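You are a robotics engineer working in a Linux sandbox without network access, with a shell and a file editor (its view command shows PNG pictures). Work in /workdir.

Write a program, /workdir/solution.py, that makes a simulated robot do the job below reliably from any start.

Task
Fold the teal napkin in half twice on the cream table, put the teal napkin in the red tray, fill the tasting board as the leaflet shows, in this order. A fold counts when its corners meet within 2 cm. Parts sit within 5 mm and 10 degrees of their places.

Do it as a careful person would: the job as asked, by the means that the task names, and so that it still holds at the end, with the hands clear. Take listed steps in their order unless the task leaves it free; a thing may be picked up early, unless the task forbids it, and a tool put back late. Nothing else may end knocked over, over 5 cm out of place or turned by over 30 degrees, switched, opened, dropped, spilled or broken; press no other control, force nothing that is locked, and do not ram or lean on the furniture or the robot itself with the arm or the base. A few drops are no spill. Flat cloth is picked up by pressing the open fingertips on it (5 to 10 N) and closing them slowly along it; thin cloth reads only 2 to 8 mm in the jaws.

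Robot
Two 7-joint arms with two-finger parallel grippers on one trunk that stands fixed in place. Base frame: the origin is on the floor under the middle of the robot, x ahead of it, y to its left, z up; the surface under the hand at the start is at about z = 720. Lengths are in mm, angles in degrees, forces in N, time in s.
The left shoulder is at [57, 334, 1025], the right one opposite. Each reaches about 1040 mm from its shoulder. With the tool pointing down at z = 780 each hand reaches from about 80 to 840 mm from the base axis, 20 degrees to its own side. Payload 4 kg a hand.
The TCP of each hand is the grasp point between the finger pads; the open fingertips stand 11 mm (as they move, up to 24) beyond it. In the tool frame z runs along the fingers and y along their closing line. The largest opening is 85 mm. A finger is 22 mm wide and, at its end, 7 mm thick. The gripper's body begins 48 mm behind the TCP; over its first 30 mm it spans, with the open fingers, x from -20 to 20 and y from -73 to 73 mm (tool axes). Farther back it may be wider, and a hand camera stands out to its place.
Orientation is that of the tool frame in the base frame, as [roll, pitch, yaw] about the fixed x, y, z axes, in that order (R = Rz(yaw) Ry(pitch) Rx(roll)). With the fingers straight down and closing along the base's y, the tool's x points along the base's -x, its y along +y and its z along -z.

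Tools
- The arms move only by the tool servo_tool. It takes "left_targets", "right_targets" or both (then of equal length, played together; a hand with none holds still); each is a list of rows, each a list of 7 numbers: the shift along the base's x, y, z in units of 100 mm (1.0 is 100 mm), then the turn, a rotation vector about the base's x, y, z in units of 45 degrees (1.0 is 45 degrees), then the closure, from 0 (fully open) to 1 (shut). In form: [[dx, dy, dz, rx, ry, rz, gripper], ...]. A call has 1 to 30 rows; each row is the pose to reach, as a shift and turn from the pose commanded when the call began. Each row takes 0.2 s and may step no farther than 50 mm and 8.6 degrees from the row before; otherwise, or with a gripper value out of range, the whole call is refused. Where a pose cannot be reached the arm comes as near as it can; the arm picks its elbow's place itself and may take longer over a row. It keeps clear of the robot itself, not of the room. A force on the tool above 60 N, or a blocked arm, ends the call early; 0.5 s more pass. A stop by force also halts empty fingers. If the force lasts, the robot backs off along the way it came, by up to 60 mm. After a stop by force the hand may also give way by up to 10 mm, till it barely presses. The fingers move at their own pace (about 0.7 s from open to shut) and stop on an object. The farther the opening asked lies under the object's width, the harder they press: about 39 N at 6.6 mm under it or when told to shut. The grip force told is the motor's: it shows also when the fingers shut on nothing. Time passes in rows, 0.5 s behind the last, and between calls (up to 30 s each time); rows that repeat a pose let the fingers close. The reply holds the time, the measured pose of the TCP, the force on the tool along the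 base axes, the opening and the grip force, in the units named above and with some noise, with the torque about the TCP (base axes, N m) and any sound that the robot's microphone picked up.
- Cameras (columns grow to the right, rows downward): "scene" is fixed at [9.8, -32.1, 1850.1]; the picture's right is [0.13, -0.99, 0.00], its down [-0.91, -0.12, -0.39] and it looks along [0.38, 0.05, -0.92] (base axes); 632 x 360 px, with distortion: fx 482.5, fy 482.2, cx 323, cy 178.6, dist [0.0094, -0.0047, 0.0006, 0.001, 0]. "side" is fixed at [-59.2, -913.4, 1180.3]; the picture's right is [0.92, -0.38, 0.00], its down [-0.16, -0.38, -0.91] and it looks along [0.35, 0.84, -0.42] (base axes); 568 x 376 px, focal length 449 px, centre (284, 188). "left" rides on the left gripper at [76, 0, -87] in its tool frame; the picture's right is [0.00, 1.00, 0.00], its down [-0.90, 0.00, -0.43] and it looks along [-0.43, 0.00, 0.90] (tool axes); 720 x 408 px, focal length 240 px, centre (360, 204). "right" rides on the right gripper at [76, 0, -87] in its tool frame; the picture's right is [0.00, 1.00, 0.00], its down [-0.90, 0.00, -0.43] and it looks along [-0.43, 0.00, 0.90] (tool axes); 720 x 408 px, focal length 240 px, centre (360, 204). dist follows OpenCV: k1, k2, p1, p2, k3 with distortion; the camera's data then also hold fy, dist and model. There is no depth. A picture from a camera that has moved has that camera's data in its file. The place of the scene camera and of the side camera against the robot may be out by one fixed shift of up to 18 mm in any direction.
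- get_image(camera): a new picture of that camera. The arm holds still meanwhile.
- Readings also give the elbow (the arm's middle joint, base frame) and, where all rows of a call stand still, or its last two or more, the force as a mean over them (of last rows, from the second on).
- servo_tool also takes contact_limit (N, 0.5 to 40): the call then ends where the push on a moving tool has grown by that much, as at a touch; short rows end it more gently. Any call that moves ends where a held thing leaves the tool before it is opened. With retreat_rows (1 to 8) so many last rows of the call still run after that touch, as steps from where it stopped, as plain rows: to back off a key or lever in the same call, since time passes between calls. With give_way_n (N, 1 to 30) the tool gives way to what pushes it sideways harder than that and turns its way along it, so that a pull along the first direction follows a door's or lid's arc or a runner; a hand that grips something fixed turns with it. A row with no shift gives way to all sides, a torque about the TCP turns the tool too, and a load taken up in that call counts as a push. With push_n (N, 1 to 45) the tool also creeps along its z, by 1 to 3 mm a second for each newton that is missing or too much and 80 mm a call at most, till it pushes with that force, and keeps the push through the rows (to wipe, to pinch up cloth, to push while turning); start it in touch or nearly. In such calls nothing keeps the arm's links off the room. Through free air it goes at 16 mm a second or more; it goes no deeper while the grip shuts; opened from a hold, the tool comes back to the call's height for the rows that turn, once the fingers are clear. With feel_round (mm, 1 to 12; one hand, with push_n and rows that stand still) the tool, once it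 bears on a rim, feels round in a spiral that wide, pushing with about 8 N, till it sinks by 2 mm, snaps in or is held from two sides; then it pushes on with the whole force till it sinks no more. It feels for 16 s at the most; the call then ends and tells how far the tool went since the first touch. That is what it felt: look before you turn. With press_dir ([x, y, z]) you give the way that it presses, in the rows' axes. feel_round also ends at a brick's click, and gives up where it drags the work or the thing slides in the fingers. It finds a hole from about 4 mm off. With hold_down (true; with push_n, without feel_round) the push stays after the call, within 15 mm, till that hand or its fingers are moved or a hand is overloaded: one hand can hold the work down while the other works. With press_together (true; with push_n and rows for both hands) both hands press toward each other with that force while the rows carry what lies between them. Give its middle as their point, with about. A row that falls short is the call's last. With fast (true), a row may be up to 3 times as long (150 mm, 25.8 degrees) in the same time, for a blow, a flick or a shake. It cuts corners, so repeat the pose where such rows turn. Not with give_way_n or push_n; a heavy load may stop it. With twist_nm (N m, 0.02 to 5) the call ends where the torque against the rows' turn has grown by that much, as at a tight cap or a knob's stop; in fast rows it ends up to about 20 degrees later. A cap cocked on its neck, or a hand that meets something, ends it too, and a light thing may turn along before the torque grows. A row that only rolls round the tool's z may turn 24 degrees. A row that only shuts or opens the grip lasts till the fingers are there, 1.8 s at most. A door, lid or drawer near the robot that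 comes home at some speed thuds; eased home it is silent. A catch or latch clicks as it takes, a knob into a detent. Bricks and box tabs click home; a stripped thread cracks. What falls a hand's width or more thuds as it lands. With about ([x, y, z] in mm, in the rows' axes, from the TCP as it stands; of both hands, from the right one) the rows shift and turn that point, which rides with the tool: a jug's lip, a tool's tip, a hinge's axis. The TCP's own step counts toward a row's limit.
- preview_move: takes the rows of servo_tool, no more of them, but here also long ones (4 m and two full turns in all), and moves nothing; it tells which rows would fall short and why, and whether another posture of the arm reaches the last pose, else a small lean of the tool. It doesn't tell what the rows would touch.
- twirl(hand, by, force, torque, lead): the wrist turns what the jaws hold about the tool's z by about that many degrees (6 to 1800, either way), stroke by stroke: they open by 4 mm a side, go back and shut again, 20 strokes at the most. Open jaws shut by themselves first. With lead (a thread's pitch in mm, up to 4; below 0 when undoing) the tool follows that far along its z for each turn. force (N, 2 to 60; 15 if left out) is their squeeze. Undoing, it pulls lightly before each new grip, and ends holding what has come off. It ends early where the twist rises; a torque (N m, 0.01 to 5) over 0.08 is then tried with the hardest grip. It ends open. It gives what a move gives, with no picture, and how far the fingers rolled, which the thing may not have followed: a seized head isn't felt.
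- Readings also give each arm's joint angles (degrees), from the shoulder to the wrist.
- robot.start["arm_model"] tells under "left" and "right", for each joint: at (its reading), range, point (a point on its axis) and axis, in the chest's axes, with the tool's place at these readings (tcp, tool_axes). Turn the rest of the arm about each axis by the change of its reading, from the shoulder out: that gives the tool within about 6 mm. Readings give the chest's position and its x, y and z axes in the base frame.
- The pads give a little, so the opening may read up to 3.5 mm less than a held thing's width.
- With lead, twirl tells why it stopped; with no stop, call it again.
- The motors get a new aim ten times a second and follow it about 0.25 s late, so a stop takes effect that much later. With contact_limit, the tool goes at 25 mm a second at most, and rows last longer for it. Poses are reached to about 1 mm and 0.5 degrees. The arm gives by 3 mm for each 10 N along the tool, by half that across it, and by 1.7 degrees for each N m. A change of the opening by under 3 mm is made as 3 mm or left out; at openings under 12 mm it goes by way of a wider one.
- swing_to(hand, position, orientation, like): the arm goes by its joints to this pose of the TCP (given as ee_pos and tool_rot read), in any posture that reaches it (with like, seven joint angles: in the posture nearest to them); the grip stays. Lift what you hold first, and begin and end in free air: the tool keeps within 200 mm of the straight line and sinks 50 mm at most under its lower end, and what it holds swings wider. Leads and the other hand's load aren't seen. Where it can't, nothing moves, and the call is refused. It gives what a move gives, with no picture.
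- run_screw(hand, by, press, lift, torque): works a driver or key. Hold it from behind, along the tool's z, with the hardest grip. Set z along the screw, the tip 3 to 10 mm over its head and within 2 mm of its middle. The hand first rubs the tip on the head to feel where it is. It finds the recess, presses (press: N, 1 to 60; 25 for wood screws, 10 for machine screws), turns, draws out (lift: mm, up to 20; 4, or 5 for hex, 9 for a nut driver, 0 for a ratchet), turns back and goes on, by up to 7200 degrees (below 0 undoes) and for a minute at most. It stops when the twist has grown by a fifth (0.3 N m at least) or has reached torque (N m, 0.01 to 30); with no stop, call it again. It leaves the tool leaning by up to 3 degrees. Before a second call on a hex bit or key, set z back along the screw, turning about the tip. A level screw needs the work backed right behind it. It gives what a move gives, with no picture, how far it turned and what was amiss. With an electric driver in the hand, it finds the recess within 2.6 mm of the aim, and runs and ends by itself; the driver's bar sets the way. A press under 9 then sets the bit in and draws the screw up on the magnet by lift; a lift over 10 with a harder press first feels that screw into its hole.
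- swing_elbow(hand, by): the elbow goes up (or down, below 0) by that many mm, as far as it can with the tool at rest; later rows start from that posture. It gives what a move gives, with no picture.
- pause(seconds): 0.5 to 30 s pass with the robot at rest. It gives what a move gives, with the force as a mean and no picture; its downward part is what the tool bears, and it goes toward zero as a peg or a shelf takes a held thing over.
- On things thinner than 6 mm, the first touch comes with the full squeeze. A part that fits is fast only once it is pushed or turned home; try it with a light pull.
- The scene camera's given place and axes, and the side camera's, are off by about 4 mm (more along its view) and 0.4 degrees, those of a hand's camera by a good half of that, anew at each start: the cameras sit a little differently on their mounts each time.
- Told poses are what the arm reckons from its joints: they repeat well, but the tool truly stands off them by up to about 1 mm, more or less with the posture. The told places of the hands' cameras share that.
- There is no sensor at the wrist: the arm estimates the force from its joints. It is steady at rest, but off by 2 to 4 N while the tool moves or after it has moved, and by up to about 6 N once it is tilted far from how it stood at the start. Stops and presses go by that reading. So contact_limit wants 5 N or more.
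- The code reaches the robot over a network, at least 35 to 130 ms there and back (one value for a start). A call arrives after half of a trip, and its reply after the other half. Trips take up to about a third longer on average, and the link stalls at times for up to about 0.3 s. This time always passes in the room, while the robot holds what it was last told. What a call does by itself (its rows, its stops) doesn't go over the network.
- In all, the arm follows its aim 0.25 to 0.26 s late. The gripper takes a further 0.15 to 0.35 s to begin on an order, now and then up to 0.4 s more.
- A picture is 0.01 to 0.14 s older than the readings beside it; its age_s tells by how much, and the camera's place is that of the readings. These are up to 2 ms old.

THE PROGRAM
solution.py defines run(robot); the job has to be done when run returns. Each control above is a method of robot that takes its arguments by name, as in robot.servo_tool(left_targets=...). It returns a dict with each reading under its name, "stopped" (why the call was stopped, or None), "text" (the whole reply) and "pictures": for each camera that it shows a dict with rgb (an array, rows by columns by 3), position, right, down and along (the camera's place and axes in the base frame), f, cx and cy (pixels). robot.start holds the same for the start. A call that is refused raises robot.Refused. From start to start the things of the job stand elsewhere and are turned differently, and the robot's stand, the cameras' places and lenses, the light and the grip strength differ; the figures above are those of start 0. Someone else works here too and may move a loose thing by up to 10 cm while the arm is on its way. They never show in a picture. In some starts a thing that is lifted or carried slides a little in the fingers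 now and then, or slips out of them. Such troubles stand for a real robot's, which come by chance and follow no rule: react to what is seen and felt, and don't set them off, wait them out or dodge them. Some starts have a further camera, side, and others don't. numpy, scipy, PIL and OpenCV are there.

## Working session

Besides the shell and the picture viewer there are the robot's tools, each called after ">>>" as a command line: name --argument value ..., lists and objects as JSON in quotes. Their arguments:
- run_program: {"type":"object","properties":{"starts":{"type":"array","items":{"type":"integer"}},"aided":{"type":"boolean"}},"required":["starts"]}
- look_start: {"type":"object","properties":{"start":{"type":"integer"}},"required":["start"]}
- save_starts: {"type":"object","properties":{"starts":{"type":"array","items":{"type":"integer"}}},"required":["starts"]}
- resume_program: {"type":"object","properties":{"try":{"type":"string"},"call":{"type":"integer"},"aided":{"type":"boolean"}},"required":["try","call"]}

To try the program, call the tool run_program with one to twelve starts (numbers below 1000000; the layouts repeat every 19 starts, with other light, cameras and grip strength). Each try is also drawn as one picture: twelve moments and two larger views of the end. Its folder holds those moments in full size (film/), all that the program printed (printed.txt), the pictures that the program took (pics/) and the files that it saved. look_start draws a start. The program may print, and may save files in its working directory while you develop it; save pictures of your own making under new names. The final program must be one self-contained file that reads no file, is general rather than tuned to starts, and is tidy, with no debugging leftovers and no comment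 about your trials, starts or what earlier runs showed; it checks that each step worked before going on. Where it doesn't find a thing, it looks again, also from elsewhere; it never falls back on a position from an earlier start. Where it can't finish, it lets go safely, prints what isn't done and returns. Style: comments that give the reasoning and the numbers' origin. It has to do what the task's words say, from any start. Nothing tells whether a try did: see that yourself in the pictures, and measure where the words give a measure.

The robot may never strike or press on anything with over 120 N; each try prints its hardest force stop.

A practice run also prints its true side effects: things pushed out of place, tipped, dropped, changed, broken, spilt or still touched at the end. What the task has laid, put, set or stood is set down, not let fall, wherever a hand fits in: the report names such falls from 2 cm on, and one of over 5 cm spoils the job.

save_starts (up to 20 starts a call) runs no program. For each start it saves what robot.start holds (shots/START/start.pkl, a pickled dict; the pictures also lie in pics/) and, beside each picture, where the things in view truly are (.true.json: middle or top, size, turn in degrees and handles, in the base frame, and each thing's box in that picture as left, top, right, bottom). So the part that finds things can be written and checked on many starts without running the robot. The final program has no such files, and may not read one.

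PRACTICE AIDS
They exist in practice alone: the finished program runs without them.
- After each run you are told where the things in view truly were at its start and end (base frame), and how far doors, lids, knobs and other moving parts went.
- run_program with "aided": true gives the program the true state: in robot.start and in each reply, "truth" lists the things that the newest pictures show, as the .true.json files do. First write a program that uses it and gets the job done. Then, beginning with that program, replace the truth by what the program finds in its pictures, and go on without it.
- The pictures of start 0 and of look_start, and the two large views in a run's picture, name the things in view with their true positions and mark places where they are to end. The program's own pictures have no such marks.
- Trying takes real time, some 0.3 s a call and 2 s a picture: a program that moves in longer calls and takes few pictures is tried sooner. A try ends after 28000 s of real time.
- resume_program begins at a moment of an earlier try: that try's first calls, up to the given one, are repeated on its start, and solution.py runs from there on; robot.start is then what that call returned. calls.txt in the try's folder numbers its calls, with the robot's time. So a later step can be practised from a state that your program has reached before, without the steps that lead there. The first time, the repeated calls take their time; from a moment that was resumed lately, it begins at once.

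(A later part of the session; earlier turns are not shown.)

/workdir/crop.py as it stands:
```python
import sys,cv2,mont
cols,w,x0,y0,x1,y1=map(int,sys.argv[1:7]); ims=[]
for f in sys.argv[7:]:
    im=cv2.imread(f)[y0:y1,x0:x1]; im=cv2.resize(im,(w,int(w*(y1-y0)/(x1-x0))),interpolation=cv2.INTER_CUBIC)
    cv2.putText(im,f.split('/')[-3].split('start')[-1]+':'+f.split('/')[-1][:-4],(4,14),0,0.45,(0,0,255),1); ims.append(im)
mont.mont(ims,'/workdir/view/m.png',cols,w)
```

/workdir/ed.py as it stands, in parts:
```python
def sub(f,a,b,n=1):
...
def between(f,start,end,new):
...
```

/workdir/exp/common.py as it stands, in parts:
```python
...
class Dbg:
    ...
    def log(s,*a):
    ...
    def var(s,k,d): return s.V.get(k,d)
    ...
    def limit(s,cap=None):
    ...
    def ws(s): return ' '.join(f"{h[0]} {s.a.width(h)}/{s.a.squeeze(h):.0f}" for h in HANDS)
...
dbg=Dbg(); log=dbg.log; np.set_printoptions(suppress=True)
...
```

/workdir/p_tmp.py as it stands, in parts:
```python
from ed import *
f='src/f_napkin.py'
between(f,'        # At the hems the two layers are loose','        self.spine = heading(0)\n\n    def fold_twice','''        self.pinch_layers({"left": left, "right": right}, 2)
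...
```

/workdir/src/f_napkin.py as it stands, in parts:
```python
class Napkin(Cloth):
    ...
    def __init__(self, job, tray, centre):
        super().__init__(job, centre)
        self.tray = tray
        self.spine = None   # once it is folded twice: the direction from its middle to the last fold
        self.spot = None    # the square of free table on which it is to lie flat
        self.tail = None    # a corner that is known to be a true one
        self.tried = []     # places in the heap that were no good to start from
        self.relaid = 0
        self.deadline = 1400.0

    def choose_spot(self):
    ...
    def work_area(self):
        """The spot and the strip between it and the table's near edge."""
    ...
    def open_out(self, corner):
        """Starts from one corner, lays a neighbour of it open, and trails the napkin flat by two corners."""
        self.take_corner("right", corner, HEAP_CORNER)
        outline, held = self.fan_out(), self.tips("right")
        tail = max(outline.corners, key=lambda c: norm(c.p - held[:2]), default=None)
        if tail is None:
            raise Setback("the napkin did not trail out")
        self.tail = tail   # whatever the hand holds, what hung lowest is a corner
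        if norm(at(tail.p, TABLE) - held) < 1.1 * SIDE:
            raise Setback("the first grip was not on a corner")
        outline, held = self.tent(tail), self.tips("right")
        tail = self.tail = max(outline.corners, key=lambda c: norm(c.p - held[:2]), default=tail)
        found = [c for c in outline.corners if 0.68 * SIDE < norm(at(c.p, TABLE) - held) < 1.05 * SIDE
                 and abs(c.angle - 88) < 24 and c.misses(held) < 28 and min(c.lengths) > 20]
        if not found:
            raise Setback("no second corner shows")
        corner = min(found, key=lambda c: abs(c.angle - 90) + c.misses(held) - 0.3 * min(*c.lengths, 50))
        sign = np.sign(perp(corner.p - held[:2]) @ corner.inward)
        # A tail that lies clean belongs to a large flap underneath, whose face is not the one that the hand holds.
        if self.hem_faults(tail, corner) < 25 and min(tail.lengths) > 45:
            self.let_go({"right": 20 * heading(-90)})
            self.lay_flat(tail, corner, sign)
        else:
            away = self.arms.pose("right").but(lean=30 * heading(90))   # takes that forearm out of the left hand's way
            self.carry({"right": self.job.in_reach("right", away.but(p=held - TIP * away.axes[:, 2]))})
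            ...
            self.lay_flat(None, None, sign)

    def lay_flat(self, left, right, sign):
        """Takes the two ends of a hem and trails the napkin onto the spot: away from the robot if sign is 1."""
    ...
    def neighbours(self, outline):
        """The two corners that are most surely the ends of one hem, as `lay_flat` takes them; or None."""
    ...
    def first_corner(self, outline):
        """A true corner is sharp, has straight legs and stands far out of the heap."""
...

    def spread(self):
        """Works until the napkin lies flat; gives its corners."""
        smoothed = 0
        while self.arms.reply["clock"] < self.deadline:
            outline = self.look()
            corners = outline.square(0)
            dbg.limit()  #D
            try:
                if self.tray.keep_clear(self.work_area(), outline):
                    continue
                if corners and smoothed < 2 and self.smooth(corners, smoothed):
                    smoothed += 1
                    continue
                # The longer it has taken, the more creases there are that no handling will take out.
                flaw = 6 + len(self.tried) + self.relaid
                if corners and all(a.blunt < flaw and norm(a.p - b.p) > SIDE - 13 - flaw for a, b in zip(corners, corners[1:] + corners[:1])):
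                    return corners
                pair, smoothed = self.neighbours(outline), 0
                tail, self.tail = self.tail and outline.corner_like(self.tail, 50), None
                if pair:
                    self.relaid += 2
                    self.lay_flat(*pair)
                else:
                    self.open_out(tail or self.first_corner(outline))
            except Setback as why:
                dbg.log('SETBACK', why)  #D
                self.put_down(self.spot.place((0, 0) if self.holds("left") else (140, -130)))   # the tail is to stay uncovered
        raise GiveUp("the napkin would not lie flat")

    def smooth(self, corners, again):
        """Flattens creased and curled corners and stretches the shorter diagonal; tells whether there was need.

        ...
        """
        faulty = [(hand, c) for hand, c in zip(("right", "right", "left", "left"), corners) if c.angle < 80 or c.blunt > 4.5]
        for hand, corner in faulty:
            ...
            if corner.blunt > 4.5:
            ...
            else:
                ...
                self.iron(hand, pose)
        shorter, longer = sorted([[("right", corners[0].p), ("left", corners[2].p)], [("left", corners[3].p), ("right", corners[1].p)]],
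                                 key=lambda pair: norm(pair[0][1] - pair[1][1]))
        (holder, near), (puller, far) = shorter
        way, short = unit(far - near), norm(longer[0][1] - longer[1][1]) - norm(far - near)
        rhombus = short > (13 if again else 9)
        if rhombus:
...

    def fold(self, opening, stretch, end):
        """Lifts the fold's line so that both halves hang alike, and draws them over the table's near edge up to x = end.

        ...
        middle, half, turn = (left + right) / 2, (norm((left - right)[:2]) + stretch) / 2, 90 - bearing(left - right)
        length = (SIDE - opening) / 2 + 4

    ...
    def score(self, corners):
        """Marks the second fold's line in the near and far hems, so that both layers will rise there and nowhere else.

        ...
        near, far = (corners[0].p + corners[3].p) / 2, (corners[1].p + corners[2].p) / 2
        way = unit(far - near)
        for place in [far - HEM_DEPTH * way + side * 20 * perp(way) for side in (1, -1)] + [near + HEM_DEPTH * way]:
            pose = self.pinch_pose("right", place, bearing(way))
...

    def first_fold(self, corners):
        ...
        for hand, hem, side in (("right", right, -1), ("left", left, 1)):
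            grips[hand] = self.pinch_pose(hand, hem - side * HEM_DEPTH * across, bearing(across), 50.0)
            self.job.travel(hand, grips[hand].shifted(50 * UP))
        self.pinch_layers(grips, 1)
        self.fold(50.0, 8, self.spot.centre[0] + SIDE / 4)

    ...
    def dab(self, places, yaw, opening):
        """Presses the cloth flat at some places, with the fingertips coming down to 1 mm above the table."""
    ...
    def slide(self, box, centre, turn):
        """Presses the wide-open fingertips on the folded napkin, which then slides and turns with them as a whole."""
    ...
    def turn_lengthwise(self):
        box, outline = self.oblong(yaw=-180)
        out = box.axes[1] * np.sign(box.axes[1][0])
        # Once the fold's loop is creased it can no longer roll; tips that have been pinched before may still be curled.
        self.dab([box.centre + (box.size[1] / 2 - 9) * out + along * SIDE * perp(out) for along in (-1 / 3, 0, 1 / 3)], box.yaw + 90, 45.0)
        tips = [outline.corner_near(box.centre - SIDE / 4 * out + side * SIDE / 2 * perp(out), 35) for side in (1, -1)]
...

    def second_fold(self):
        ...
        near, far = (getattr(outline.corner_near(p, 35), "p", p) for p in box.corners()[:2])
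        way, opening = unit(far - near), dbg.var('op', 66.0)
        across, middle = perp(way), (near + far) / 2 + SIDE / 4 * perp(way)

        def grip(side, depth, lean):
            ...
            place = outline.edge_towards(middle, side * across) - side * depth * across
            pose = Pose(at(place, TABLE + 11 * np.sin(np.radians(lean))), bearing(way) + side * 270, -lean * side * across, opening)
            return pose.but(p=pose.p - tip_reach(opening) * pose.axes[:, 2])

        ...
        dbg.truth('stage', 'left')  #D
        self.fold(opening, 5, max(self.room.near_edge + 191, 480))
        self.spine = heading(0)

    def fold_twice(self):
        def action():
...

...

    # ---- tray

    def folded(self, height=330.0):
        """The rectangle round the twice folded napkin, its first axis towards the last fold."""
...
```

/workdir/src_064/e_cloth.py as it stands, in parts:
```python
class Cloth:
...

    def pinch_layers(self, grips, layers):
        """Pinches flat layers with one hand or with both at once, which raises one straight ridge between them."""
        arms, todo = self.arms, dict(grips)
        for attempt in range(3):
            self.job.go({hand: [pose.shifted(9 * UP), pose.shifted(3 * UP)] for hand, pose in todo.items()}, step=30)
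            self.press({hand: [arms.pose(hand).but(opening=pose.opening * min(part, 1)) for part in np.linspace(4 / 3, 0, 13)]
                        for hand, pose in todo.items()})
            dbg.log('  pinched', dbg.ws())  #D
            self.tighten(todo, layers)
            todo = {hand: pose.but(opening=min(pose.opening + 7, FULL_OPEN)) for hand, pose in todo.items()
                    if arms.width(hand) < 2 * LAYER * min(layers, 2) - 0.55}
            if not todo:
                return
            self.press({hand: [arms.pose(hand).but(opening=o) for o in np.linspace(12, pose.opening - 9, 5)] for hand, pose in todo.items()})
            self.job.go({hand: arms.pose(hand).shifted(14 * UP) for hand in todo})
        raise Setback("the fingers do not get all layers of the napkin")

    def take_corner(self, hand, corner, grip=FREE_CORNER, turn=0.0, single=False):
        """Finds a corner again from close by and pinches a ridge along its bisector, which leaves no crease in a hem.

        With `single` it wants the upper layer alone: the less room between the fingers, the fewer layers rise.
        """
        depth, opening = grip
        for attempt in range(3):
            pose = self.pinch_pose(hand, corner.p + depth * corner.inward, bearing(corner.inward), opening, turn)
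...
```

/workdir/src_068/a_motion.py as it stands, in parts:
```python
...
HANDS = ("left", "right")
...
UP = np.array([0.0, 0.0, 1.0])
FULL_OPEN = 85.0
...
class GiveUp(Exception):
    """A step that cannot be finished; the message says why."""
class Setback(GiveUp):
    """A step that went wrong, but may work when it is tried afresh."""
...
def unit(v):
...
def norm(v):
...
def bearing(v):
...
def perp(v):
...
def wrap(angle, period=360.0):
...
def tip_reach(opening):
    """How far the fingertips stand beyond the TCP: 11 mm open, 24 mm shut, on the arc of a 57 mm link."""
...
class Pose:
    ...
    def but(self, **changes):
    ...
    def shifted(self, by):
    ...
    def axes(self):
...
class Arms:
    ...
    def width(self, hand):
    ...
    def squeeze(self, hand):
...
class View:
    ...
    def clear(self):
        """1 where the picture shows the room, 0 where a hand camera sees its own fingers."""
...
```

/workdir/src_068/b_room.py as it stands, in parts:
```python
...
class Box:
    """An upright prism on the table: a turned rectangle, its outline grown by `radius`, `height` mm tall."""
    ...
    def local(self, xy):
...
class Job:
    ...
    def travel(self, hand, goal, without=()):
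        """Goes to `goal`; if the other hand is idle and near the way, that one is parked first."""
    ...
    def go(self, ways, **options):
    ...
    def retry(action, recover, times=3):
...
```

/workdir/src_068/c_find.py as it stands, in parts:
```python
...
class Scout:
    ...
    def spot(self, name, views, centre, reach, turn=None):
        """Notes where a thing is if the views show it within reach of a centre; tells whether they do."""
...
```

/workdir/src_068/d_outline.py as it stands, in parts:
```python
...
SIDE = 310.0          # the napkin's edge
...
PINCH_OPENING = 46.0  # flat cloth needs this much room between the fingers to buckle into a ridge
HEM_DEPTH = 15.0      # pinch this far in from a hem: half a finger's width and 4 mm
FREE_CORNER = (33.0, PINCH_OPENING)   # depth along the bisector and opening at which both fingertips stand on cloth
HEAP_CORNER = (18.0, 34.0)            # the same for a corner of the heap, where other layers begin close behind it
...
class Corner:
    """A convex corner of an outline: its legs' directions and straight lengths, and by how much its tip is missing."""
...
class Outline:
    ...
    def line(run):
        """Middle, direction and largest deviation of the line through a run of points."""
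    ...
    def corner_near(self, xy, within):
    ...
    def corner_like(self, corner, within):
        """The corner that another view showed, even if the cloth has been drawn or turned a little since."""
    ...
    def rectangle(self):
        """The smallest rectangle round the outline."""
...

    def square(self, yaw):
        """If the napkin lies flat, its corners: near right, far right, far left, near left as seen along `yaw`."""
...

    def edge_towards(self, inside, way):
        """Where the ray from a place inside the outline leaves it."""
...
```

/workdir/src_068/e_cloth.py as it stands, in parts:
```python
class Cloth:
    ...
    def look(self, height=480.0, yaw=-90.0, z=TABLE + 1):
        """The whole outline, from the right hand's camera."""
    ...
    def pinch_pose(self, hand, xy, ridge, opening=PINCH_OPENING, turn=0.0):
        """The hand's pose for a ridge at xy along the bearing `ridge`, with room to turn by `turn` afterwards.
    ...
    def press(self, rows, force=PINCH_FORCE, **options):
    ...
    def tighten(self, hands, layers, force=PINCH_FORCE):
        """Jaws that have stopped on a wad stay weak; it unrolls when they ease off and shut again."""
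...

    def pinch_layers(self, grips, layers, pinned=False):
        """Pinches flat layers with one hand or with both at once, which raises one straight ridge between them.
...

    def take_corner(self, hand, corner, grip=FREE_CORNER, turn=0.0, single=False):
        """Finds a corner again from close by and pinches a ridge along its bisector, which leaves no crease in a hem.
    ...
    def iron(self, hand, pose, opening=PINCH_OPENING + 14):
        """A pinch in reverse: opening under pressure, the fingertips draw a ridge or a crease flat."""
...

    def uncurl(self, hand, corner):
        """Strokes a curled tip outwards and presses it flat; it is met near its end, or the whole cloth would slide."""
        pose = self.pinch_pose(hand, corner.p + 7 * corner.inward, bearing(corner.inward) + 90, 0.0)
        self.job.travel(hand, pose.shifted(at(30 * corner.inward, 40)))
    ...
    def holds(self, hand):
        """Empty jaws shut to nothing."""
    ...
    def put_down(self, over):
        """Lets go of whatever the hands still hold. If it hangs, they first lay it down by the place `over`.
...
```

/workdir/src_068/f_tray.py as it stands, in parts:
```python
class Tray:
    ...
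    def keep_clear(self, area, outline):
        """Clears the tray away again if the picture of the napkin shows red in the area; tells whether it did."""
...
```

View /workdir/view/m.png

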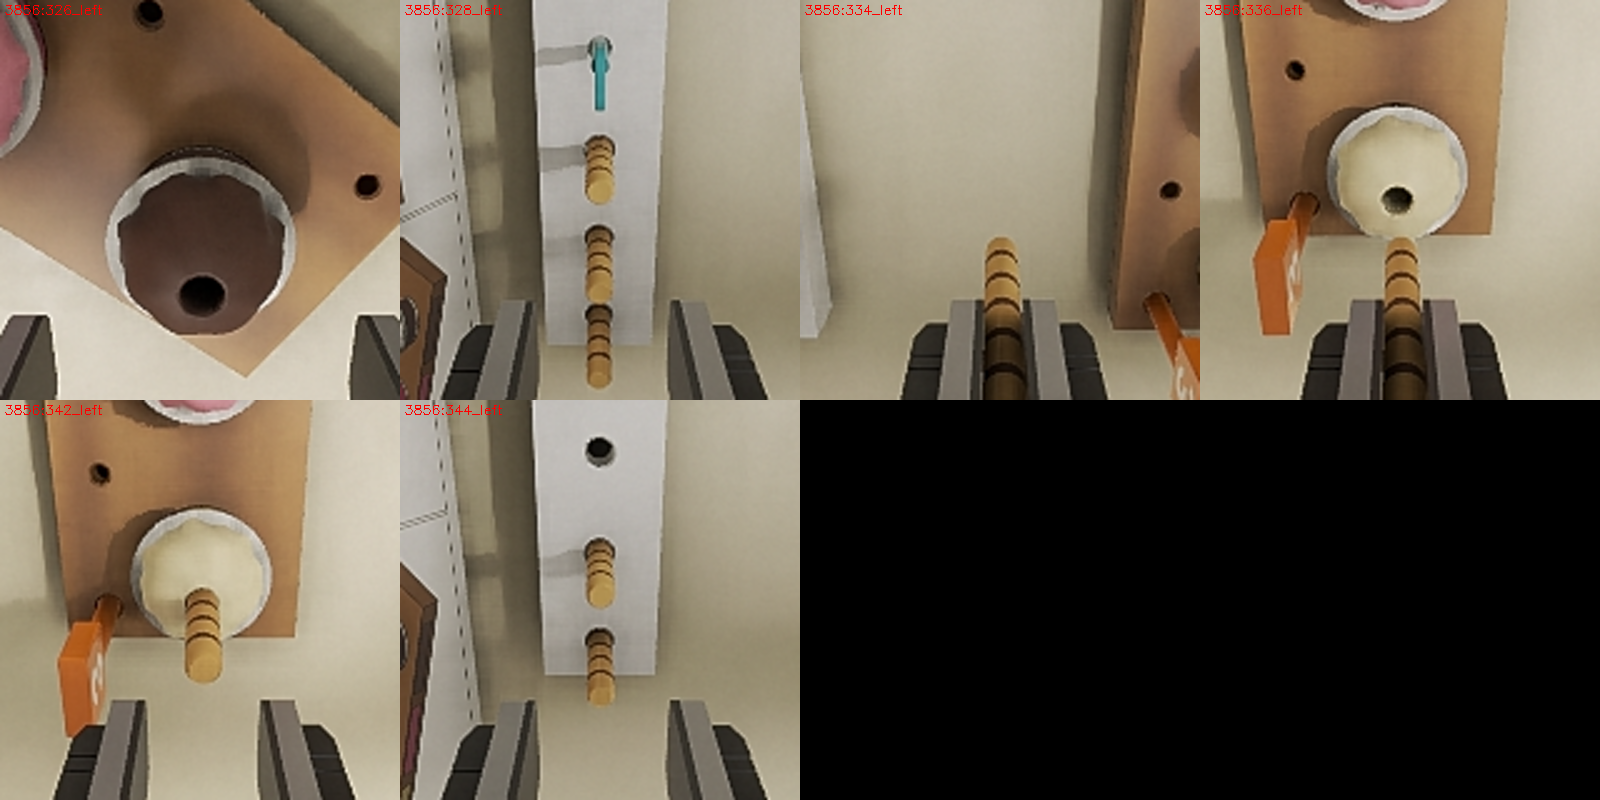

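```bash
cd /workdir; python3 fs.py 069 100 102 106 110 | cut -c1-260; grep -A14 "creased" runs/069_start106/log.txt | cut -c1-200; cat ed.py; cat m1.py | head -60
```

```text
100 
  F233 score 85.3/0|5.5/3 score 85.3/0|4.1/3 score 85.3/0|2.0/27 P2.0/27|2.0/27 U2.0/27|2.0/26 hang 16,28z0/6/5/3 2.0/26|2.0/26 drag 7,7 
    look 7,7[317x160]t10 crea 6,7 look 6,6[159x315]t7 P2.9/27|3.5/27 stag 8,8L256/268 pinc 8,8L256/268 U2.9/27|3.5/26 hang 29z0/6/12/3 2.9/27|3.2/27 drag 8 look 8[161x160]t11 
    look 9[161x159]t13 look 10[160x158]t13 p2.9 spin 10 half 7 draw 8 look 8[162x156]t17 look 8[160x157]t16
102 
  F263 score 84.9/0|2.1/26 score 84.9/0|2.1/33 score 84.9/0|2.1/31 P2.1/36|2.1/33 U2.1/36|2.1/32 hang 12,31z0/6/6/3 2.1/36|2.1/33 drag 7,8 
    look 7,8[158x318]t8 crea 7,8 look 7,7[158x316]t7 P5.5/4|8.1/10 A3.7/9|3.2/36 A3.7/12|3.2/36 stag 6,7L274/278 pinc 6,7L274/278 U3.7/12|3.2/36 hang 19z0/4/9/3 3.2/12|3.2/35 drag 9 look 9[160x159]t11 
    look 9[160x158]t10 look 9[160x157]t9 p2.3 spin 9 half 6 draw 8 look 8[162x157]t24 look 8[160x157]t16
106 
  F267 score 85.2/0|2.3/14 score 85.2/0|7.2/2 score 85.2/0|2.0/19 P2.0/22|6.4/3 A2.0/22|3.2/2 A2.0/22|3.2/3 A2.0/22|2.0/24 U2.0/21|2.0/24 hang 9,19z6/9/0/6 2.0/22|2.0/23 drag 5,8 
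    look 5,8[160x318]t9 crea 5,7 look 5,7[160x317]t8 P0.8/17|6.4/3 A0.8/17|3.6/3 A0.8/17|2.3/4 A0.8/17|2.3/5 P2.3/22|2.3/5 stag 7,10L265/275 pinc 7,10L265/275 U2.3/22|2.3/5 hang 83z41/47/4/0 2.3/22|2.3/5 drag 104 look 104[175x210]t30 
    look 102[175x210]t28 look 98[206x178]t26 A85.2/0|3.6/3 A85.2/0|4.0/3 A85.2/0|2.0/24 p2.0 spin 103 half 47,53 draw 48,56 look 47,55[208x206]t29 look 48,55[209x207]t30
110 
  F314 score 85.0/0|2.0/35 score 85.0/0|2.0/36 score 85.0/0|2.0/35 P2.0/36|2.0/36 U2.0/36|2.0/36 hang 10,14z7/10/0/3 2.0/35|2.0/36 drag 5,10 
    look 5,10[160x319]t11 crea 4,8 look 4,9[161x318]t10 P3.5/11|4.3/10 A3.1/18|3.9/12 A3.1/17|3.1/35 stag 5,8L276/280 pinc 5,8L276/280 U2.7/17|3.1/36 hang 30z3/9/0/3 2.7/17|3.1/36 drag 10 look 11[162x164]t15 
    look 10[161x163]t10 look 10[163x161]t9 p2.0 spin 10 half 8 draw 11 look 11[164x163]t28
432.9 #188 creased [[410, -287, 728], [410, 24, 722], [406, 26, 721], [411, -286, 721]] d 311 5 312 7 x 313 310 top 728.0 open 0.52
444.1 #195 look [[621, -216, 728], [311, -199, 722], [309, -204, 721], [620, -215, 721]] d 311 5 311 7 x 312 309 top 728.0 open 0.51
    area 0.52 True [160.  317.3] [([315.0, -46.0], 90, [157.0, 314.0], 2), ([309.0, -204.0], 92, [312.0, 156.0], 1), ([621.0, -217.0], 95, [154.0, 312.0], 0), ([629.0, -62.0], 92, [314.0, 154.0], 1)]
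  pinched l 0.8/17 r 6.4/3
    wad l 0.8/17 r 6.4/3
    again l 0.8/17 r 3.6/3
    wad l 0.8/17 r 3.6/3
    again l 0.8/17 r 2.3/4
    wad l 0.8/17 r 2.3/4
    again l 0.8/17 r 2.3/5
  pinched l 2.3/22 r 2.3/5
500.7 #211 stage [[598, -205, 728], [334, -188, 722], [324, -188, 721], [599, -204, 721]] d 265 10 275 7 x 275 265 top 749.0 open 0.43
500.7 #212 pinched [[598, -205, 728], [334, -188, 722], [324, -188, 721], [599, -204, 721]] d 265 10 275 7 x 275 265 top 749.0 open 0.43
  lifted l 2.3/22 r 2.3/5
506.6 #215 hang [[274, -198, 761], [234, -190, 767], [234, -135, 724], [265, -135, 720]] d 41 70 31 76 x 83 79 top 920.0 open 0.11
def sub(f,a,b,n=1):
    s=open(f).read(); assert a in s,(f,a); open(f,'w').write(s.replace(a,b) if n==0 else s.replace(a,b,n))
def between(f,start,end,new):
    s=open(f).read(); i=s.index(start); j=s.index(end,i) if end else len(s); open(f,'w').write(s[:i]+new+s[j:])
import sys,os; sys.path.insert(0,'/workdir'); os.makedirs('/tmp/mk_start0',exist_ok=True); os.chdir('/tmp/mk_start0')
import numpy as np, solution as S, mock, ds
O=dict(ni=S.Napkin.__init__,ji=S.Job.__init__,sl=S.Napkin.slide,ff=S.Parts.find_foot,lo=S.Parts.lower,gr=S.Parts.grasp,it=S.Napkin.iron)
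for K in map(int,sys.argv[1:]):
    k=K%19; S.start_no=lambda:K; T=ds.full(k)
    print('start',K); open('log.txt','w'); S.dbg.a=None; m=mock.Mock(k); st={}; m.start['truth']=T
    def ini(s,job,t,c): O['ni'](s,job,t,c); st['n']=s
    def ji(s,a,r): O['ji'](s,a,r); st['room']=m.room=r
    S.Napkin.__init__=ini; S.Job.__init__=ji
    def match(views,name,centre,reach,yaw=0,turn=0,slots=None,allowed=None):
        if name in st['room'].things: return st['room'].things[name],1
        t=ds.named(T,S.dbg.NAMES.get(name,name+' taster')); size,h,r=S.SHAPES[name]
        if not t: return S.Box(st['room'].table.place((194,400)),0,size,h,r),1
        return S.Box(ds.pos(t[0]),S.wrap(t[0]['yaw'],90),size,h,r),1
    S.match=match; S.View.hole=lambda s,mouth,r,w=6:mouth; S.dbg.contrast=0; S.View.peg_end=lambda s,foot,r:foot; S.dbg.band=0; S.rate=lambda *a:np.ones(1); S.LAYER=0.5
    def grasp(s,pose,foot,w,*r): m.part=w; O['gr'](s,pose,foot,w,*r)
    def lower(s,mouth,turn,depth,f=7): return O['lo'](s,mouth,turn,min(depth,12),f)
    S.Parts.grasp=grasp; S.Parts.lower=lower
    heap=ds.pos(ds.named(T,'teal napkin')[0])[:2]+np.array([[0,110],[60,20],[50,-70],[-60,-80],[-70,30]])
    def render(fs):
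        n=st.get('n')
        if n is None or n.spot is None: return heap
        sp=n.spot
        if 'first_fold' in fs or 'turn_lengthwise' in fs: st['tr']=st['room'].things['tray'].centre.round()
        if 'fan_out' in fs: st['p']=n.tips('right')[:2]+np.array([[0,0],[70,210],[80,320],[0,400],[-85,315],[-70,190]] if K>=3800 else [[0,0],[-80,200],[-80,260],[(90,-70)[K%2],405],[70,150]] if K%2==0 else [[0,0],[-70,150],[-70,405],[80,260],[80,200]])
        elif 'tent' in fs and 'look_left' in fs:
            h=n.tips('right')[:2]; st['p']=h+np.array([[0,0],[-234,200],[-40,430],[0,390]])@sp.axes; st['flat']=1
        elif 'take_corner' in fs: pass
        elif 'square_up' in fs or 'first_fold' in fs: st['p']=sp.corners()
        elif 'spread' in fs: st['p']=sp.corners()+[[6,6],[0,0],[-6,-6],[0,0]] if st.get('flat') else st.get('p',heap)
        elif ('second_fold' in fs or 'turn_lengthwise' in fs) and 'fold' not in fs:
            st['p']=S.Box(n.centre,sp.yaw,(146,315),0).corners() if not st.get('slid') else S.Box(n.centre,0,(315,146),0).corners()
        elif n.spine is not None and 'into_tray' in fs and 'folded' in fs and st.get('ironed'): st['p']=S.Box(n.centre,S.bearing(n.spine),(150,150),0).corners()
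        elif n.spine is not None: st['p']=S.Box(n.centre,S.bearing(n.spine),(150,150),0).corners()
        return st.get('p',heap)
    def slide(s,*a): O['sl'](s,*a); st['slid']=1
    S.Napkin.slide=slide; m.render=render
    S.run(m)
    t=st['room'].things['tray']; n=st['n']; print('   edge',round(st['room'].near_edge),'tray',t.centre.round(),round(t.yaw),'cleared',st.get('tr'))
    print('  ',[l.strip()[:90] for l in open('log.txt') if l.startswith(('spot','SETB','GIVE'))])
```

```bash
cd /workdir; for r in 060 061 062 063 064 065 066 067 068 069; do python3 fs.py $r 2>/dev/null | grep -o "pinc [0-9,]*L[0-9/]* U[^ ]* hang [^ ]* [^ ]* drag [0-9,]*" | sed "s/^/$r /" | awk '{print $1,$4,$NF}' | tr '\n' ';'; echo; done
```

```text
060 U2.8/18|2.8/22 25;
061 U3.2/19|4.0/19 11;

063 U3.7/8|3.7/20 37;063 U2.4/42|3.2/43 50;063 U2.7/35|2.7/31 22;063 U2.9/24|3.2/23 119;063 U2.8/22|3.1/26 31;063 U2.6/42|3.3/42 9;063 U2.9/37|2.9/31 55;063 U2.3/35|3.0/35 20;063 U2.5/43|3.2/43 6;063 U3.1/23|3.1/23 19;063 U2.9/26|3.5/22 6;
064 U2.9/27|2.4/26 69;064 U10.8/31|3.2/26 26;064 U2.9/28|4.0/17 9;064 U2.8/38|3.2/37 7;064 U2.9/42|2.9/42 30;064 U3.3/23|3.3/20 18;064 U2.4/7|3.1/24 24;064 U3.0/31|2.7/32 48;



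068 U2.3/34|2.9/30 13;068 U3.5/16|2.7/45 13;068 U3.6/10|3.2/29 7;068 U2.4/44|3.2/14 27;068 U3.1/30|4.7/22 41;068 U3.2/31|3.5/10 19;068 U2.4/34|2.8/37 23;068 U2.3/42|2.7/37 41;068 U2.7/22|2.7/26 27;068 U2.5/34|2.8/34 28;068 U2.8/14|2.8/38 32;
069 U2.9/27|3.5/26 8;069 U3.7/12|3.2/36 9;069 U2.3/22|2.3/5 104;069 U2.9/40|2.9/41 21;069 U2.7/17|3.1/36 10;069 U2.9/37|3.2/37 23;
```

```bash
cd /workdir; for s in 109 101; do grep " look \[" runs/069_start$s/log.txt | cut -c1-120; done; python3 crop.py 3 400 225 160 305 240 $(python3 pk.py 069 look -n 2 109) $(python3 pk.py 069 look -n 1 101); grep -h -B3 -A4 "smooth" runs/06[3-9]*/log.txt | grep "smooth\| look \[" | cut -c1-110 | head -60
```

```text
70.4 #35 look [[463, -1, 722], [467, -107, 721], [434, -214, 721], [340, -65, 721]] d 106 112 176 139 x 215 134 top 788.
260.2 #115 look [[294, -296, 723], [295, 11, 724], [589, 33, 721], [571, -264, 731]] d 307 295 298 279 x 442 390 top 733
350.6 #149 look [[314, 36, 721], [616, 5, 722], [606, -288, 725], [318, -263, 731]] d 304 293 289 299 x 436 401 top 733.
420.6 #179 look [[309, 25, 721], [619, 0, 721], [609, -293, 727], [325, -275, 731]] d 311 293 285 301 x 437 403 top 733.
124.7 #63 look [[510, 83, 721], [570, -5, 721], [580, -88, 737], [467, -85, 721]] d 107 85 114 173 x 185 130 top 778.0 o
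215.2 #99 look [[571, -230, 730], [444, 21, 736], [564, 175, 723], [501, 48, 721]] d 281 196 142 287 x 405 65 top 761.0 
345.2 #151 look [[584, 113, 729], [528, -10, 721], [312, -159, 741], [286, 129, 725]] d 135 263 290 298 x 385 279 top 75
420.5 #182 look [[600, -168, 725], [322, -138, 738], [317, 157, 721], [618, 126, 724]] d 280 296 303 295 x 431 397 top 7
215.5 #101 look [[296, -330, 727], [287, -27, 721], [589, -1, 721], [590, -309, 729]] d 303 303 308 295 x 441 
  smooth right 96 4.6
255.6 #119 look [[308, -333, 728], [287, -27, 721], [598, -22, 721], [608, -325, 728]] d 307 311 303 300 x 425
209.3 #87 look [[294, -310, 727], [280, -9, 721], [583, 25, 721], [598, -288, 722]] d 301 305 313 305 x 442 42
  smooth right 76 1.0
250.6 #106 look [[312, -314, 726], [279, -10, 721], [589, 5, 721], [613, -300, 722]] d 306 310 306 301 x 423 4
333.4 #149 look [[655, -44, 728], [352, -23, 723], [319, -315, 707], [611, -347, 726]] d 304 294 294 306 x 432
  smooth right 95 4.7
347.1 #155 look [[655, -44, 728], [352, -23, 723], [319, -315, 707], [613, -352, 723]] d 304 294 297 311 x 432
  smooth right 90 5.5
360.5 #161 look [[655, -44, 728], [352, -23, 723], [319, -315, 707], [614, -352, 723]] d 304 294 298 311 x 432
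431.6 #190 look [[680, -34, 723], [376, -30, 721], [382, -339, 723], [680, -322, 721]] d 304 309 298 288 x 426
  smooth right 99 4.5
444.2 #196 look [[680, -34, 723], [376, -30, 721], [381, -339, 723], [684, -328, 721]] d 304 309 303 294 x 427
237.2 #104 look [[355, -206, 737], [360, 90, 722], [658, 105, 721], [651, -209, 727]] d 296 298 314 296 x 434 
  smooth right 62 2.9
273.2 #123 look [[362, -212, 729], [356, 94, 722], [667, 85, 721], [665, -221, 727]] d 306 311 306 303 x 426 4
263.2 #125 look [[658, -357, 721], [363, -325, 721], [367, -32, 727], [665, -47, 729]] d 297 293 298 310 x 436
  smooth left 92 5.1
304.2 #144 look [[670, -342, 721], [362, -326, 721], [379, -21, 728], [681, -33, 729]] d 308 306 302 309 x 433
212.5 #91 look [[299, -297, 728], [281, 7, 721], [583, 43, 721], [588, -264, 729]] d 305 304 307 291 x 443 410
  smooth right 96 7.5
250.9 #109 look [[309, -302, 728], [280, 5, 721], [592, 24, 721], [611, -281, 727]] d 308 313 306 303 x 432 43
225.0 #102 look [[298, -335, 734], [278, -35, 722], [582, 3, 721], [600, -312, 723]] d 301 306 316 303 x 442 4
  smooth right 79 2.4
277.0 #121 look [[313, -339, 726], [276, -37, 722], [589, -19, 721], [619, -325, 722]] d 304 314 307 306 x 423
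196.5 #86 look [[294, -206, 721], [290, 103, 723], [586, 119, 721], [583, -185, 738]] d 309 296 304 290 x 437 
  smooth right 103 4.5
231.2 #104 look [[303, -210, 721], [288, 100, 721], [598, 101, 721], [600, -199, 738]] d 310 310 300 298 x 429
  smooth right 93 4.8
265.6 #122 look [[303, -209, 721], [301, 105, 722], [609, 115, 721], [608, -189, 738]] d 314 308 304 306 x 446
197.3 #86 look [[285, -300, 738], [288, -2, 721], [591, 9, 721], [586, -304, 722]] d 298 303 313 301 x 435 424
  smooth right 72 1.6
237.9 #105 look [[292, -309, 728], [287, 0, 721], [600, -9, 721], [594, -318, 722]] d 309 313 309 302 x 430 44
300.1 #143 look [[386, -1, 727], [684, -30, 725], [668, -328, 722], [384, -302, 730]] d 299 298 285 301 x 432 
  smooth right 96 9.2
339.7 #161 look [[394, 1, 727], [698, -15, 724], [682, -318, 724], [376, -307, 729]] d 304 303 306 309 x 430 4
344.9 #144 look [[604, 28, 726], [611, -269, 721], [311, -286, 721], [303, 27, 727]] d 297 300 313 301 x 429 4
  smooth right 87 5.3
  smooth right 70 6.5
367.6 #154 look [[604, 28, 726], [613, -269, 721], [309, -285, 721], [303, 27, 727]] d 297 304 312 301 x 430 4
  smooth right 88 5.2
  smooth right 72 6.0
390.4 #164 look [[604, 28, 726], [613, -269, 721], [308, -285, 721], [303, 27, 727]] d 297 305 312 301 x 431 4
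225.8 #108 look [[585, -259, 726], [285, -232, 721], [289, 66, 725], [590, 49, 730]] d 301 298 302 308 x 440 4
  smooth left 98 4.7
263.3 #127 look [[595, -240, 726], [283, -232, 721], [305, 75, 726], [606, 64, 729]] d 312 308 301 304 x 428 4
389.5 #168 look [[312, 39, 726], [617, 9, 724], [602, -286, 723], [310, -267, 733]] d 306 295 293 306 x 436 41
  smooth right 101 5.0
425.8 #186 look [[318, 41, 726], [626, 22, 722], [612, -280, 724], [305, -270, 730]] d 309 302 307 311 x 435 4
384.7 #159 look [[683, -312, 721], [686, -21, 722], [390, 6, 721], [380, -304, 721]] d 291 297 310 303 x 432 4
  smooth right 99 4.5
422.3 #177 look [[686, -313, 721], [701, -8, 723], [392, 8, 721], [379, -304, 721]] d 305 309 312 307 x 435 43
285.3 #128 look [[608, 88, 724], [606, -211, 725], [319, -233, 723], [305, 74, 724]] d 299 288 307 303 x 432 4
  smooth left 97 5.6
323.1 #147 look [[613, 83, 726], [620, -223, 722], [316, -233, 723], [303, 77, 725]] d 306 304 310 310 x 434 4
237.9 #104 look [[292, -331, 733], [283, -36, 721], [589, -6, 721], [583, -314, 729]] d 295 307 308 292 x 440 
  smooth right 79 2.3
  smooth right 99 5.3
286.8 #127 look [[305, -339, 726], [284, -35, 721], [594, -29, 721], [605, -333, 728]] d 305 310 304 300 x 424
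```

View /workdir/view/m.png

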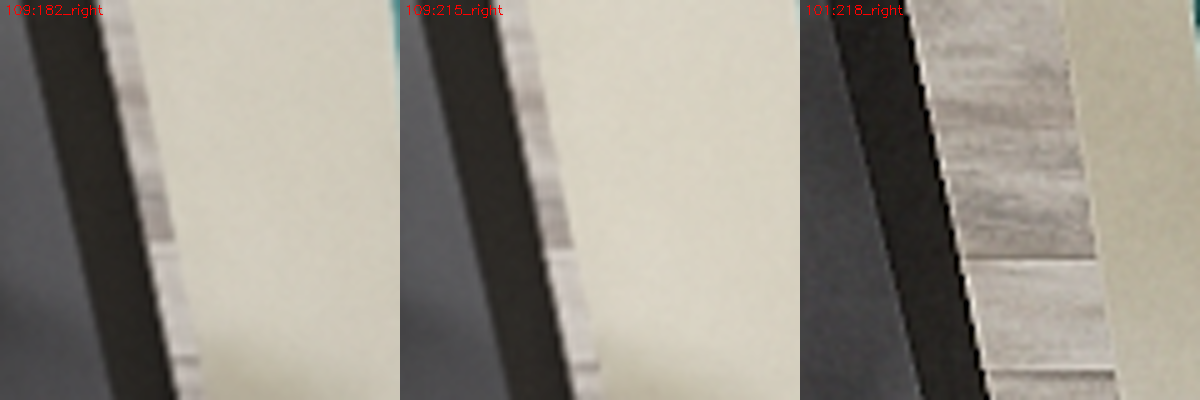

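```bash
cd /workdir; cp -r src src_069; python3 - <<'E'
from ed import *
f='src/d_outline.py'
between(f,"    def square(self, yaw):","    def edge_towards",'''    def corner_of_hems(self, near, ways):
        """Where the two hems would meet that run from near a place in about those directions; None if they are not there."""
        lines, offsets = [], self.points - near
        for way in ways:
            run = self.points[(np.abs(offsets @ way - 72) < 35) & (np.abs(offsets @ perp(way)) < 32)]
            if len(run) < 50:
                return None
            lines.append(self.line(run[np.argsort(run @ way)]))
        (p, u, _), (q, v, _) = lines
        place = p + u * ((q - p) @ perp(v)) / (u @ perp(v))
        return Corner(place, (u, v), (100, 100), float(np.linalg.norm(self.points - place, axis=1).min()))

    def square(self):
        """If the napkin lies nearly flat, its corners: near right, far right, far left, near left."""
        if not self.whole or self.area < 0.87 * SIDE ** 2:
            return None
        box, corners = self.rectangle(), []
        box = Box(box.centre, wrap(box.yaw, 90), (SIDE, SIDE), 0)
        for place in box.corners():
            corner = self.corner_near(place, 32)
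            if corner is None or corner.angle > 108:   # a dog's ear has no tip to show
                corner = self.corner_of_hems(place, -np.sign(box.local(place))[:, None] * box.axes)
            if corner is None or corner.angle > 108 or corner.blunt > 17:
                return None
            corners.append(corner)
        return corners if min(norm(a.p - b.p) for a, b in zip(corners, corners[1:] + corners[:1])) > SIDE - 42 else None

''')
f='src/e_cloth.py'
between(f,"    def pinch_layers(","    def take_corner(",'''    def pinch_layers(self, grips, layers):
        """Pinches one or two flat layers with both hands at once, which raises one straight ridge between them.

        If a hand lacks a layer, the ridge is ironed out and taken anew, with more room between that hand's fingers;
        if it is crumpled, with less.
        """
        arms, least = self.arms, {1: 1.6, 2: 2.95}[layers]   # a ridge of one layer reads 2.3 to 2.8 mm, one of two 3 to 4.3
        for attempt in range(4):
            self.job.go({hand: [pose.shifted(9 * UP), pose.shifted(3 * UP)] for hand, pose in grips.items()}, step=30)
            self.press({hand: [arms.pose(hand).but(opening=pose.opening * min(part, 1)) for part in np.linspace(4 / 3, 0, 13)]
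                        for hand, pose in grips.items()})
            dbg.log('  pinched', dbg.ws())  #D
            self.tighten(HANDS, layers)
            # The pads give by 0.02 mm for each newton.
            thick = {hand: arms.width(hand) + 0.02 * arms.squeeze(hand) for hand in HANDS}
            change = {hand: 4 * (thick[hand] < least) - 5 * (thick[hand] > least + 3.5 and attempt < 2) for hand in HANDS}
            if not any(change.values()):
                return
            self.press({hand: [arms.pose(hand).but(opening=o) for o in np.linspace(12, pose.opening - 2, 5)] for hand, pose in grips.items()})
            self.job.go({hand: arms.pose(hand).shifted(14 * UP) for hand in HANDS})
            grips = {hand: pose.but(opening=pose.opening + change[hand]) for hand, pose in grips.items()}
        raise Setback("the fingers do not get all layers of the napkin")

''')
sub(f,'''    def uncurl(self, hand, corner):
        """Strokes a curled tip outwards and presses it flat; it is met near its end, or the whole cloth would slide."""
''','''    def iron_corner(self, hand, corner, across):
        """Irons a corner across its bisector, which takes out a ridge, or along it, which turns a dog's ear back."""
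        depth, opening = (30, PINCH_OPENING + 14) if across else (2 * corner.blunt + 14, 4 * corner.blunt + 24)
        pose = self.pinch_pose(hand, corner.p + depth * corner.inward, bearing(corner.inward) + 90 * (not across))
        self.job.travel(hand, pose.but(opening=0.0).shifted(35 * UP))
        self.iron(hand, pose, min(opening, FULL_OPEN))

    def uncurl(self, hand, corner):
        """Strokes a curled tip outwards and presses it flat; it is met near its end, or the whole cloth would slide."""
''')
f='src/f_napkin.py'
sub(f,'''        self.relaid = 0
        self.deadline = 1400.0
''','''        self.stacked = False   # whether other corners lie under that one
        self.handled = 0    # how often it has been trailed
''')
sub(f,'''        self.tail = None    # a corner that is known to be a true one
        self.tried = []     # places in the heap that were no good to start from
        self.stacked = False   # whether other corners lie under that one
''','''        self.tail = None    # a corner that is known to be a true one
        self.stacked = False   # whether other corners lie under that one
        self.tried = []     # places in the heap that were no good to start from
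''')
sub(f,'''        self.take_corner("right", corner, HEAP_CORNER)
        outline, held''','''        single, self.stacked = self.stacked, False
        self.take_corner("right", corner, HEAP_CORNER, single=single)
        outline, held''')
between(f,"    def spread(self):","    def smooth(self",'''    def spread(self):
        """Works until the napkin lies flat; gives its corners."""
        smoothed, deadline = 0, self.arms.reply["clock"] + 1200   # time for about ten fresh starts
        while self.arms.reply["clock"] < deadline:
            outline = self.look()
            corners = outline.square()
            dbg.limit()  #D
            try:
                if self.tray.keep_clear(self.work_area(), outline):
                    continue
                if corners and smoothed < 3 and self.smooth(corners, smoothed):
                    smoothed += 1
                    continue
                # The more it has been handled, the more creases there are that nothing will take out.
                flaw = 6 + self.handled
                if corners and all(a.blunt < flaw and norm(a.p - b.p) > SIDE - 13 - flaw for a, b in zip(corners, corners[1:] + corners[:1])):
                    return corners
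                pair, smoothed, self.handled = self.neighbours(outline), 0, self.handled + 1
                tail, self.tail = self.tail and outline.corner_like(self.tail, 50), None
                if pair:
                    self.lay_flat(*pair)
                else:
                    self.open_out(tail or self.first_corner(outline))
            except Setback as why:
                dbg.log('SETBACK', why)  #D
                self.put_down(self.spot.place((0, 0) if self.holds("left") else (140, -130)))   # the tail is to stay uncovered
        raise GiveUp("the napkin would not lie flat")

''')
between(f,"        faulty = [(hand, c)","        shorter, longer =",'''        faulty = [(hand, c) for hand, c in zip(("right", "right", "left", "left"), corners) if c.angle < 80 or c.blunt > 4.5 + again]
        for hand, corner in faulty:
            dbg.log('  smooth', hand, round(corner.angle), round(corner.blunt, 1))  #D
            if corner.blunt > 7.5 and again != 1:
                self.iron_corner(hand, corner, False)
            elif corner.blunt > 4.5:
                self.uncurl(hand, corner)
            else:
                self.iron_corner(hand, corner, True)
''')
sub(f,'''        way, short = unit(far - near), norm(longer[0][1] - longer[1][1]) - norm(far - near)
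''','''        way, short = unit(far - near), max(norm(longer[0][1] - longer[1][1]), np.sqrt(2) * SIDE - 8) - norm(far - near)
''')
sub(f,"rhombus = short > (13 if again else 9)","rhombus = short > 9 + 4 * again")
sub(f,"dbg.var('op', 66.0)","FOLD_OPENING")
sub(f,"bearing(across), 50.0)","bearing(across), FOLD_OPENING)")
sub(f,"self.fold(50.0, 8,","self.fold(8,")
sub(f,"self.fold(opening, 5,","self.fold(5,")
sub(f,"def fold(self, opening, stretch, end):","def fold(self, stretch, end):")
sub(f,"length = (SIDE - opening) / 2 + 4","length = (SIDE - FOLD_OPENING) / 2 + 4")
sub(f,"        way, opening = unit(far - near), FOLD_OPENING\n","        way = unit(far - near)\n")
sub(f,"-lean * side * across, opening)\n            return pose.but(p=pose.p - tip_reach(opening) * pose.axes[:, 2])","-lean * side * across, FOLD_OPENING)\n            return pose.but(p=pose.p - tip_reach(FOLD_OPENING) * pose.axes[:, 2])")
sub(f,'''        out = box.axes[1] * np.sign(box.axes[1][0])
''','''        out = box.axes[1] * np.sign(box.axes[1][0])
        self.check_fold("first", box, outline, (SIDE + 14, SIDE / 2 + 12))
''')
between(f,"    def fold_twice(self):","    # ---- tray",'''    def check_fold(self, which, box, outline, limits):
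        """Layers that are out of line stand out of the pile: corners 20 mm apart make it at least 10 mm too large."""
        dbg.log('  CHECK', which, box.size.round(1))  #D
        if np.any(box.size > limits):
            # The open corners trail at the near right; the uppermost of them undoes the folds when it is lifted.
            self.tail, self.stacked = min(outline.corners, key=lambda c: c.p.sum(), default=None), True
            self.tried.clear()
            raise Setback(f"the corners of the {which} fold do not meet")

    def fold_twice(self):
        def action():
            corners = self.spread()
            dbg.log('FLAT', self.arms.reply['clock'], dbg.now())  #D
            self.score(corners)
            self.first_fold(self.spread())
            self.turn_lengthwise()
            self.second_fold()
            box, outline = self.folded()
            self.check_fold("second", box, outline, SIDE / 2 + 11.5)
            self.dab([box.place([box.size[0] / 2 - 9, y]) for y in (40, -40)], box.yaw, 45.0)

        try:
            self.job.retry(action, lambda: self.put_down(self.spot.centre), 4)
        finally:
            self.put_down(self.spot.centre)

''')
sub('src/d_outline.py',"HEM_DEPTH = 15.0 ","FOLD_OPENING = 50.0   # enough to raise two layers; with more room they buckle beside the middle\nHEM_DEPTH = 15.0 ")
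E
python3 fs.py 069 107 111 | cut -c1-240; for r in 063 064 068 069; do python3 fs.py $r 2>/dev/null | grep -o "drag [0-9,]* *look [0-9,]*\[[0-9x]*\]" | awk '{print $NF}' | tr '\n' ' '; python3 fs.py $r 2>/dev/null | grep -o "^ *look [0-9,]*\[[0-9x]*\]t[0-9]* crea" | awk '{print $2}' | tr '\n' ' ';echo; done
```

```text
107 
  F323 score 85.1/0|2.1/33 score 85.1/0|2.1/40 score 85.1/0|2.1/33 p2.1 P2.1/41|4.8/5 A2.1/41|2.5/5 A2.1/41|2.1/41 U2.1/41|2.1/41 hang 14,21z0/1/6/8 2.1/41|2.1/41 drag 6,10 
    look 6,10[316x157]t12 crea 5,6 look 5,6[158x315]t12 P2.9/41|2.9/41 stag 5,5L250/246 pinc 5,5L250/246 U2.9/40|2.9/41 hang 31z18/0/17/28 2.9/40|2.9/40 drag 21 look 21[161x167]t17 
    look 21[168x159]t17 look 22[160x170]t17 p2.5 spin 22 half 23 draw 23 look 22[160x171]t23 look 23[159x170]t23
111 
  F264 score 85.2/0|2.0/36 score 85.2/0|2.0/37 score 85.2/0|2.0/37 P2.0/37|2.0/36 U2.0/37|2.0/37 hang 26,31z8/12/0/4 2.0/36|2.0/36 drag 8,14 
    look 8,14[159x318]t13 crea 5,13 look 5,13[159x316]t11 P11.2/36|3.2/36 A11.2/37|3.2/37 A2.9/37|3.2/36 stag 6,16L241/253 pinc 6,16L241/253 U2.9/37|3.2/37 hang 31z15/27/0/6 2.9/36|3.2/37 drag 23 look 23[170x160]t25 
    look 23[171x160]t26 look 24[172x163]t26 A85.2/0|2.9/14 p2.9 spin 24 half 22 draw 23 look 22[171x173]t23
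37[162x168] 48[176x161] 22[163x162] 119[156x166] 31[167x180] 9[160x163] 55[172x187] 19[163x160] 5[157x163] 19[164x155] 7[159x163] 5,8[159x313]t9 5,7[315x160]t7 2,7[159x315]t7 7,11[317x159]t11 7,9[158x318]t9 2,8[318x160]t11 6,8[319x158]t6 5,13[157x313]t17 2,3[314x158]t12 8,8[155x313]t7 5,9[318x160]t9 
69[196x176] 26[162x175] 9[160x164] 8[162x158] 29[176x165] 18[157x168] 24[162x168] 48[169x183] 6,19[319x157]t14 6,6[315x158]t9 2,2[317x159]t6 4,9[316x158]t9 7,8[318x158]t7 1,15[316x159]t15 2,14[313x157]t15 6,15[317x158]t13 
14[166x157] 13[156x160] 7[158x157] 26[160x171] 41[160x170] 19[161x161] 23[167x176] 41[176x174] 27[158x168] 28[159x168] 32[157x171] 5,6[318x159]t7 4,6[313x157]t6 2,5[312x157]t16 6,7[316x157]t10 6,10[319x159]t14 7,19[156x316]t18 2,8[323x162]t9 2,7[316x159]t12 13,13[320x157]t22 3,4[157x316]t10 2,10[158x313]t11 
8[161x160] 9[160x159] 104[175x210] 21[161x167] 11[162x164] 23[170x160] 7,7[317x160]t10 7,8[158x318]t8 5,8[160x318]t9 6,10[316x157]t12 5,10[160x319]t11 8,14[159x318]t13 
```

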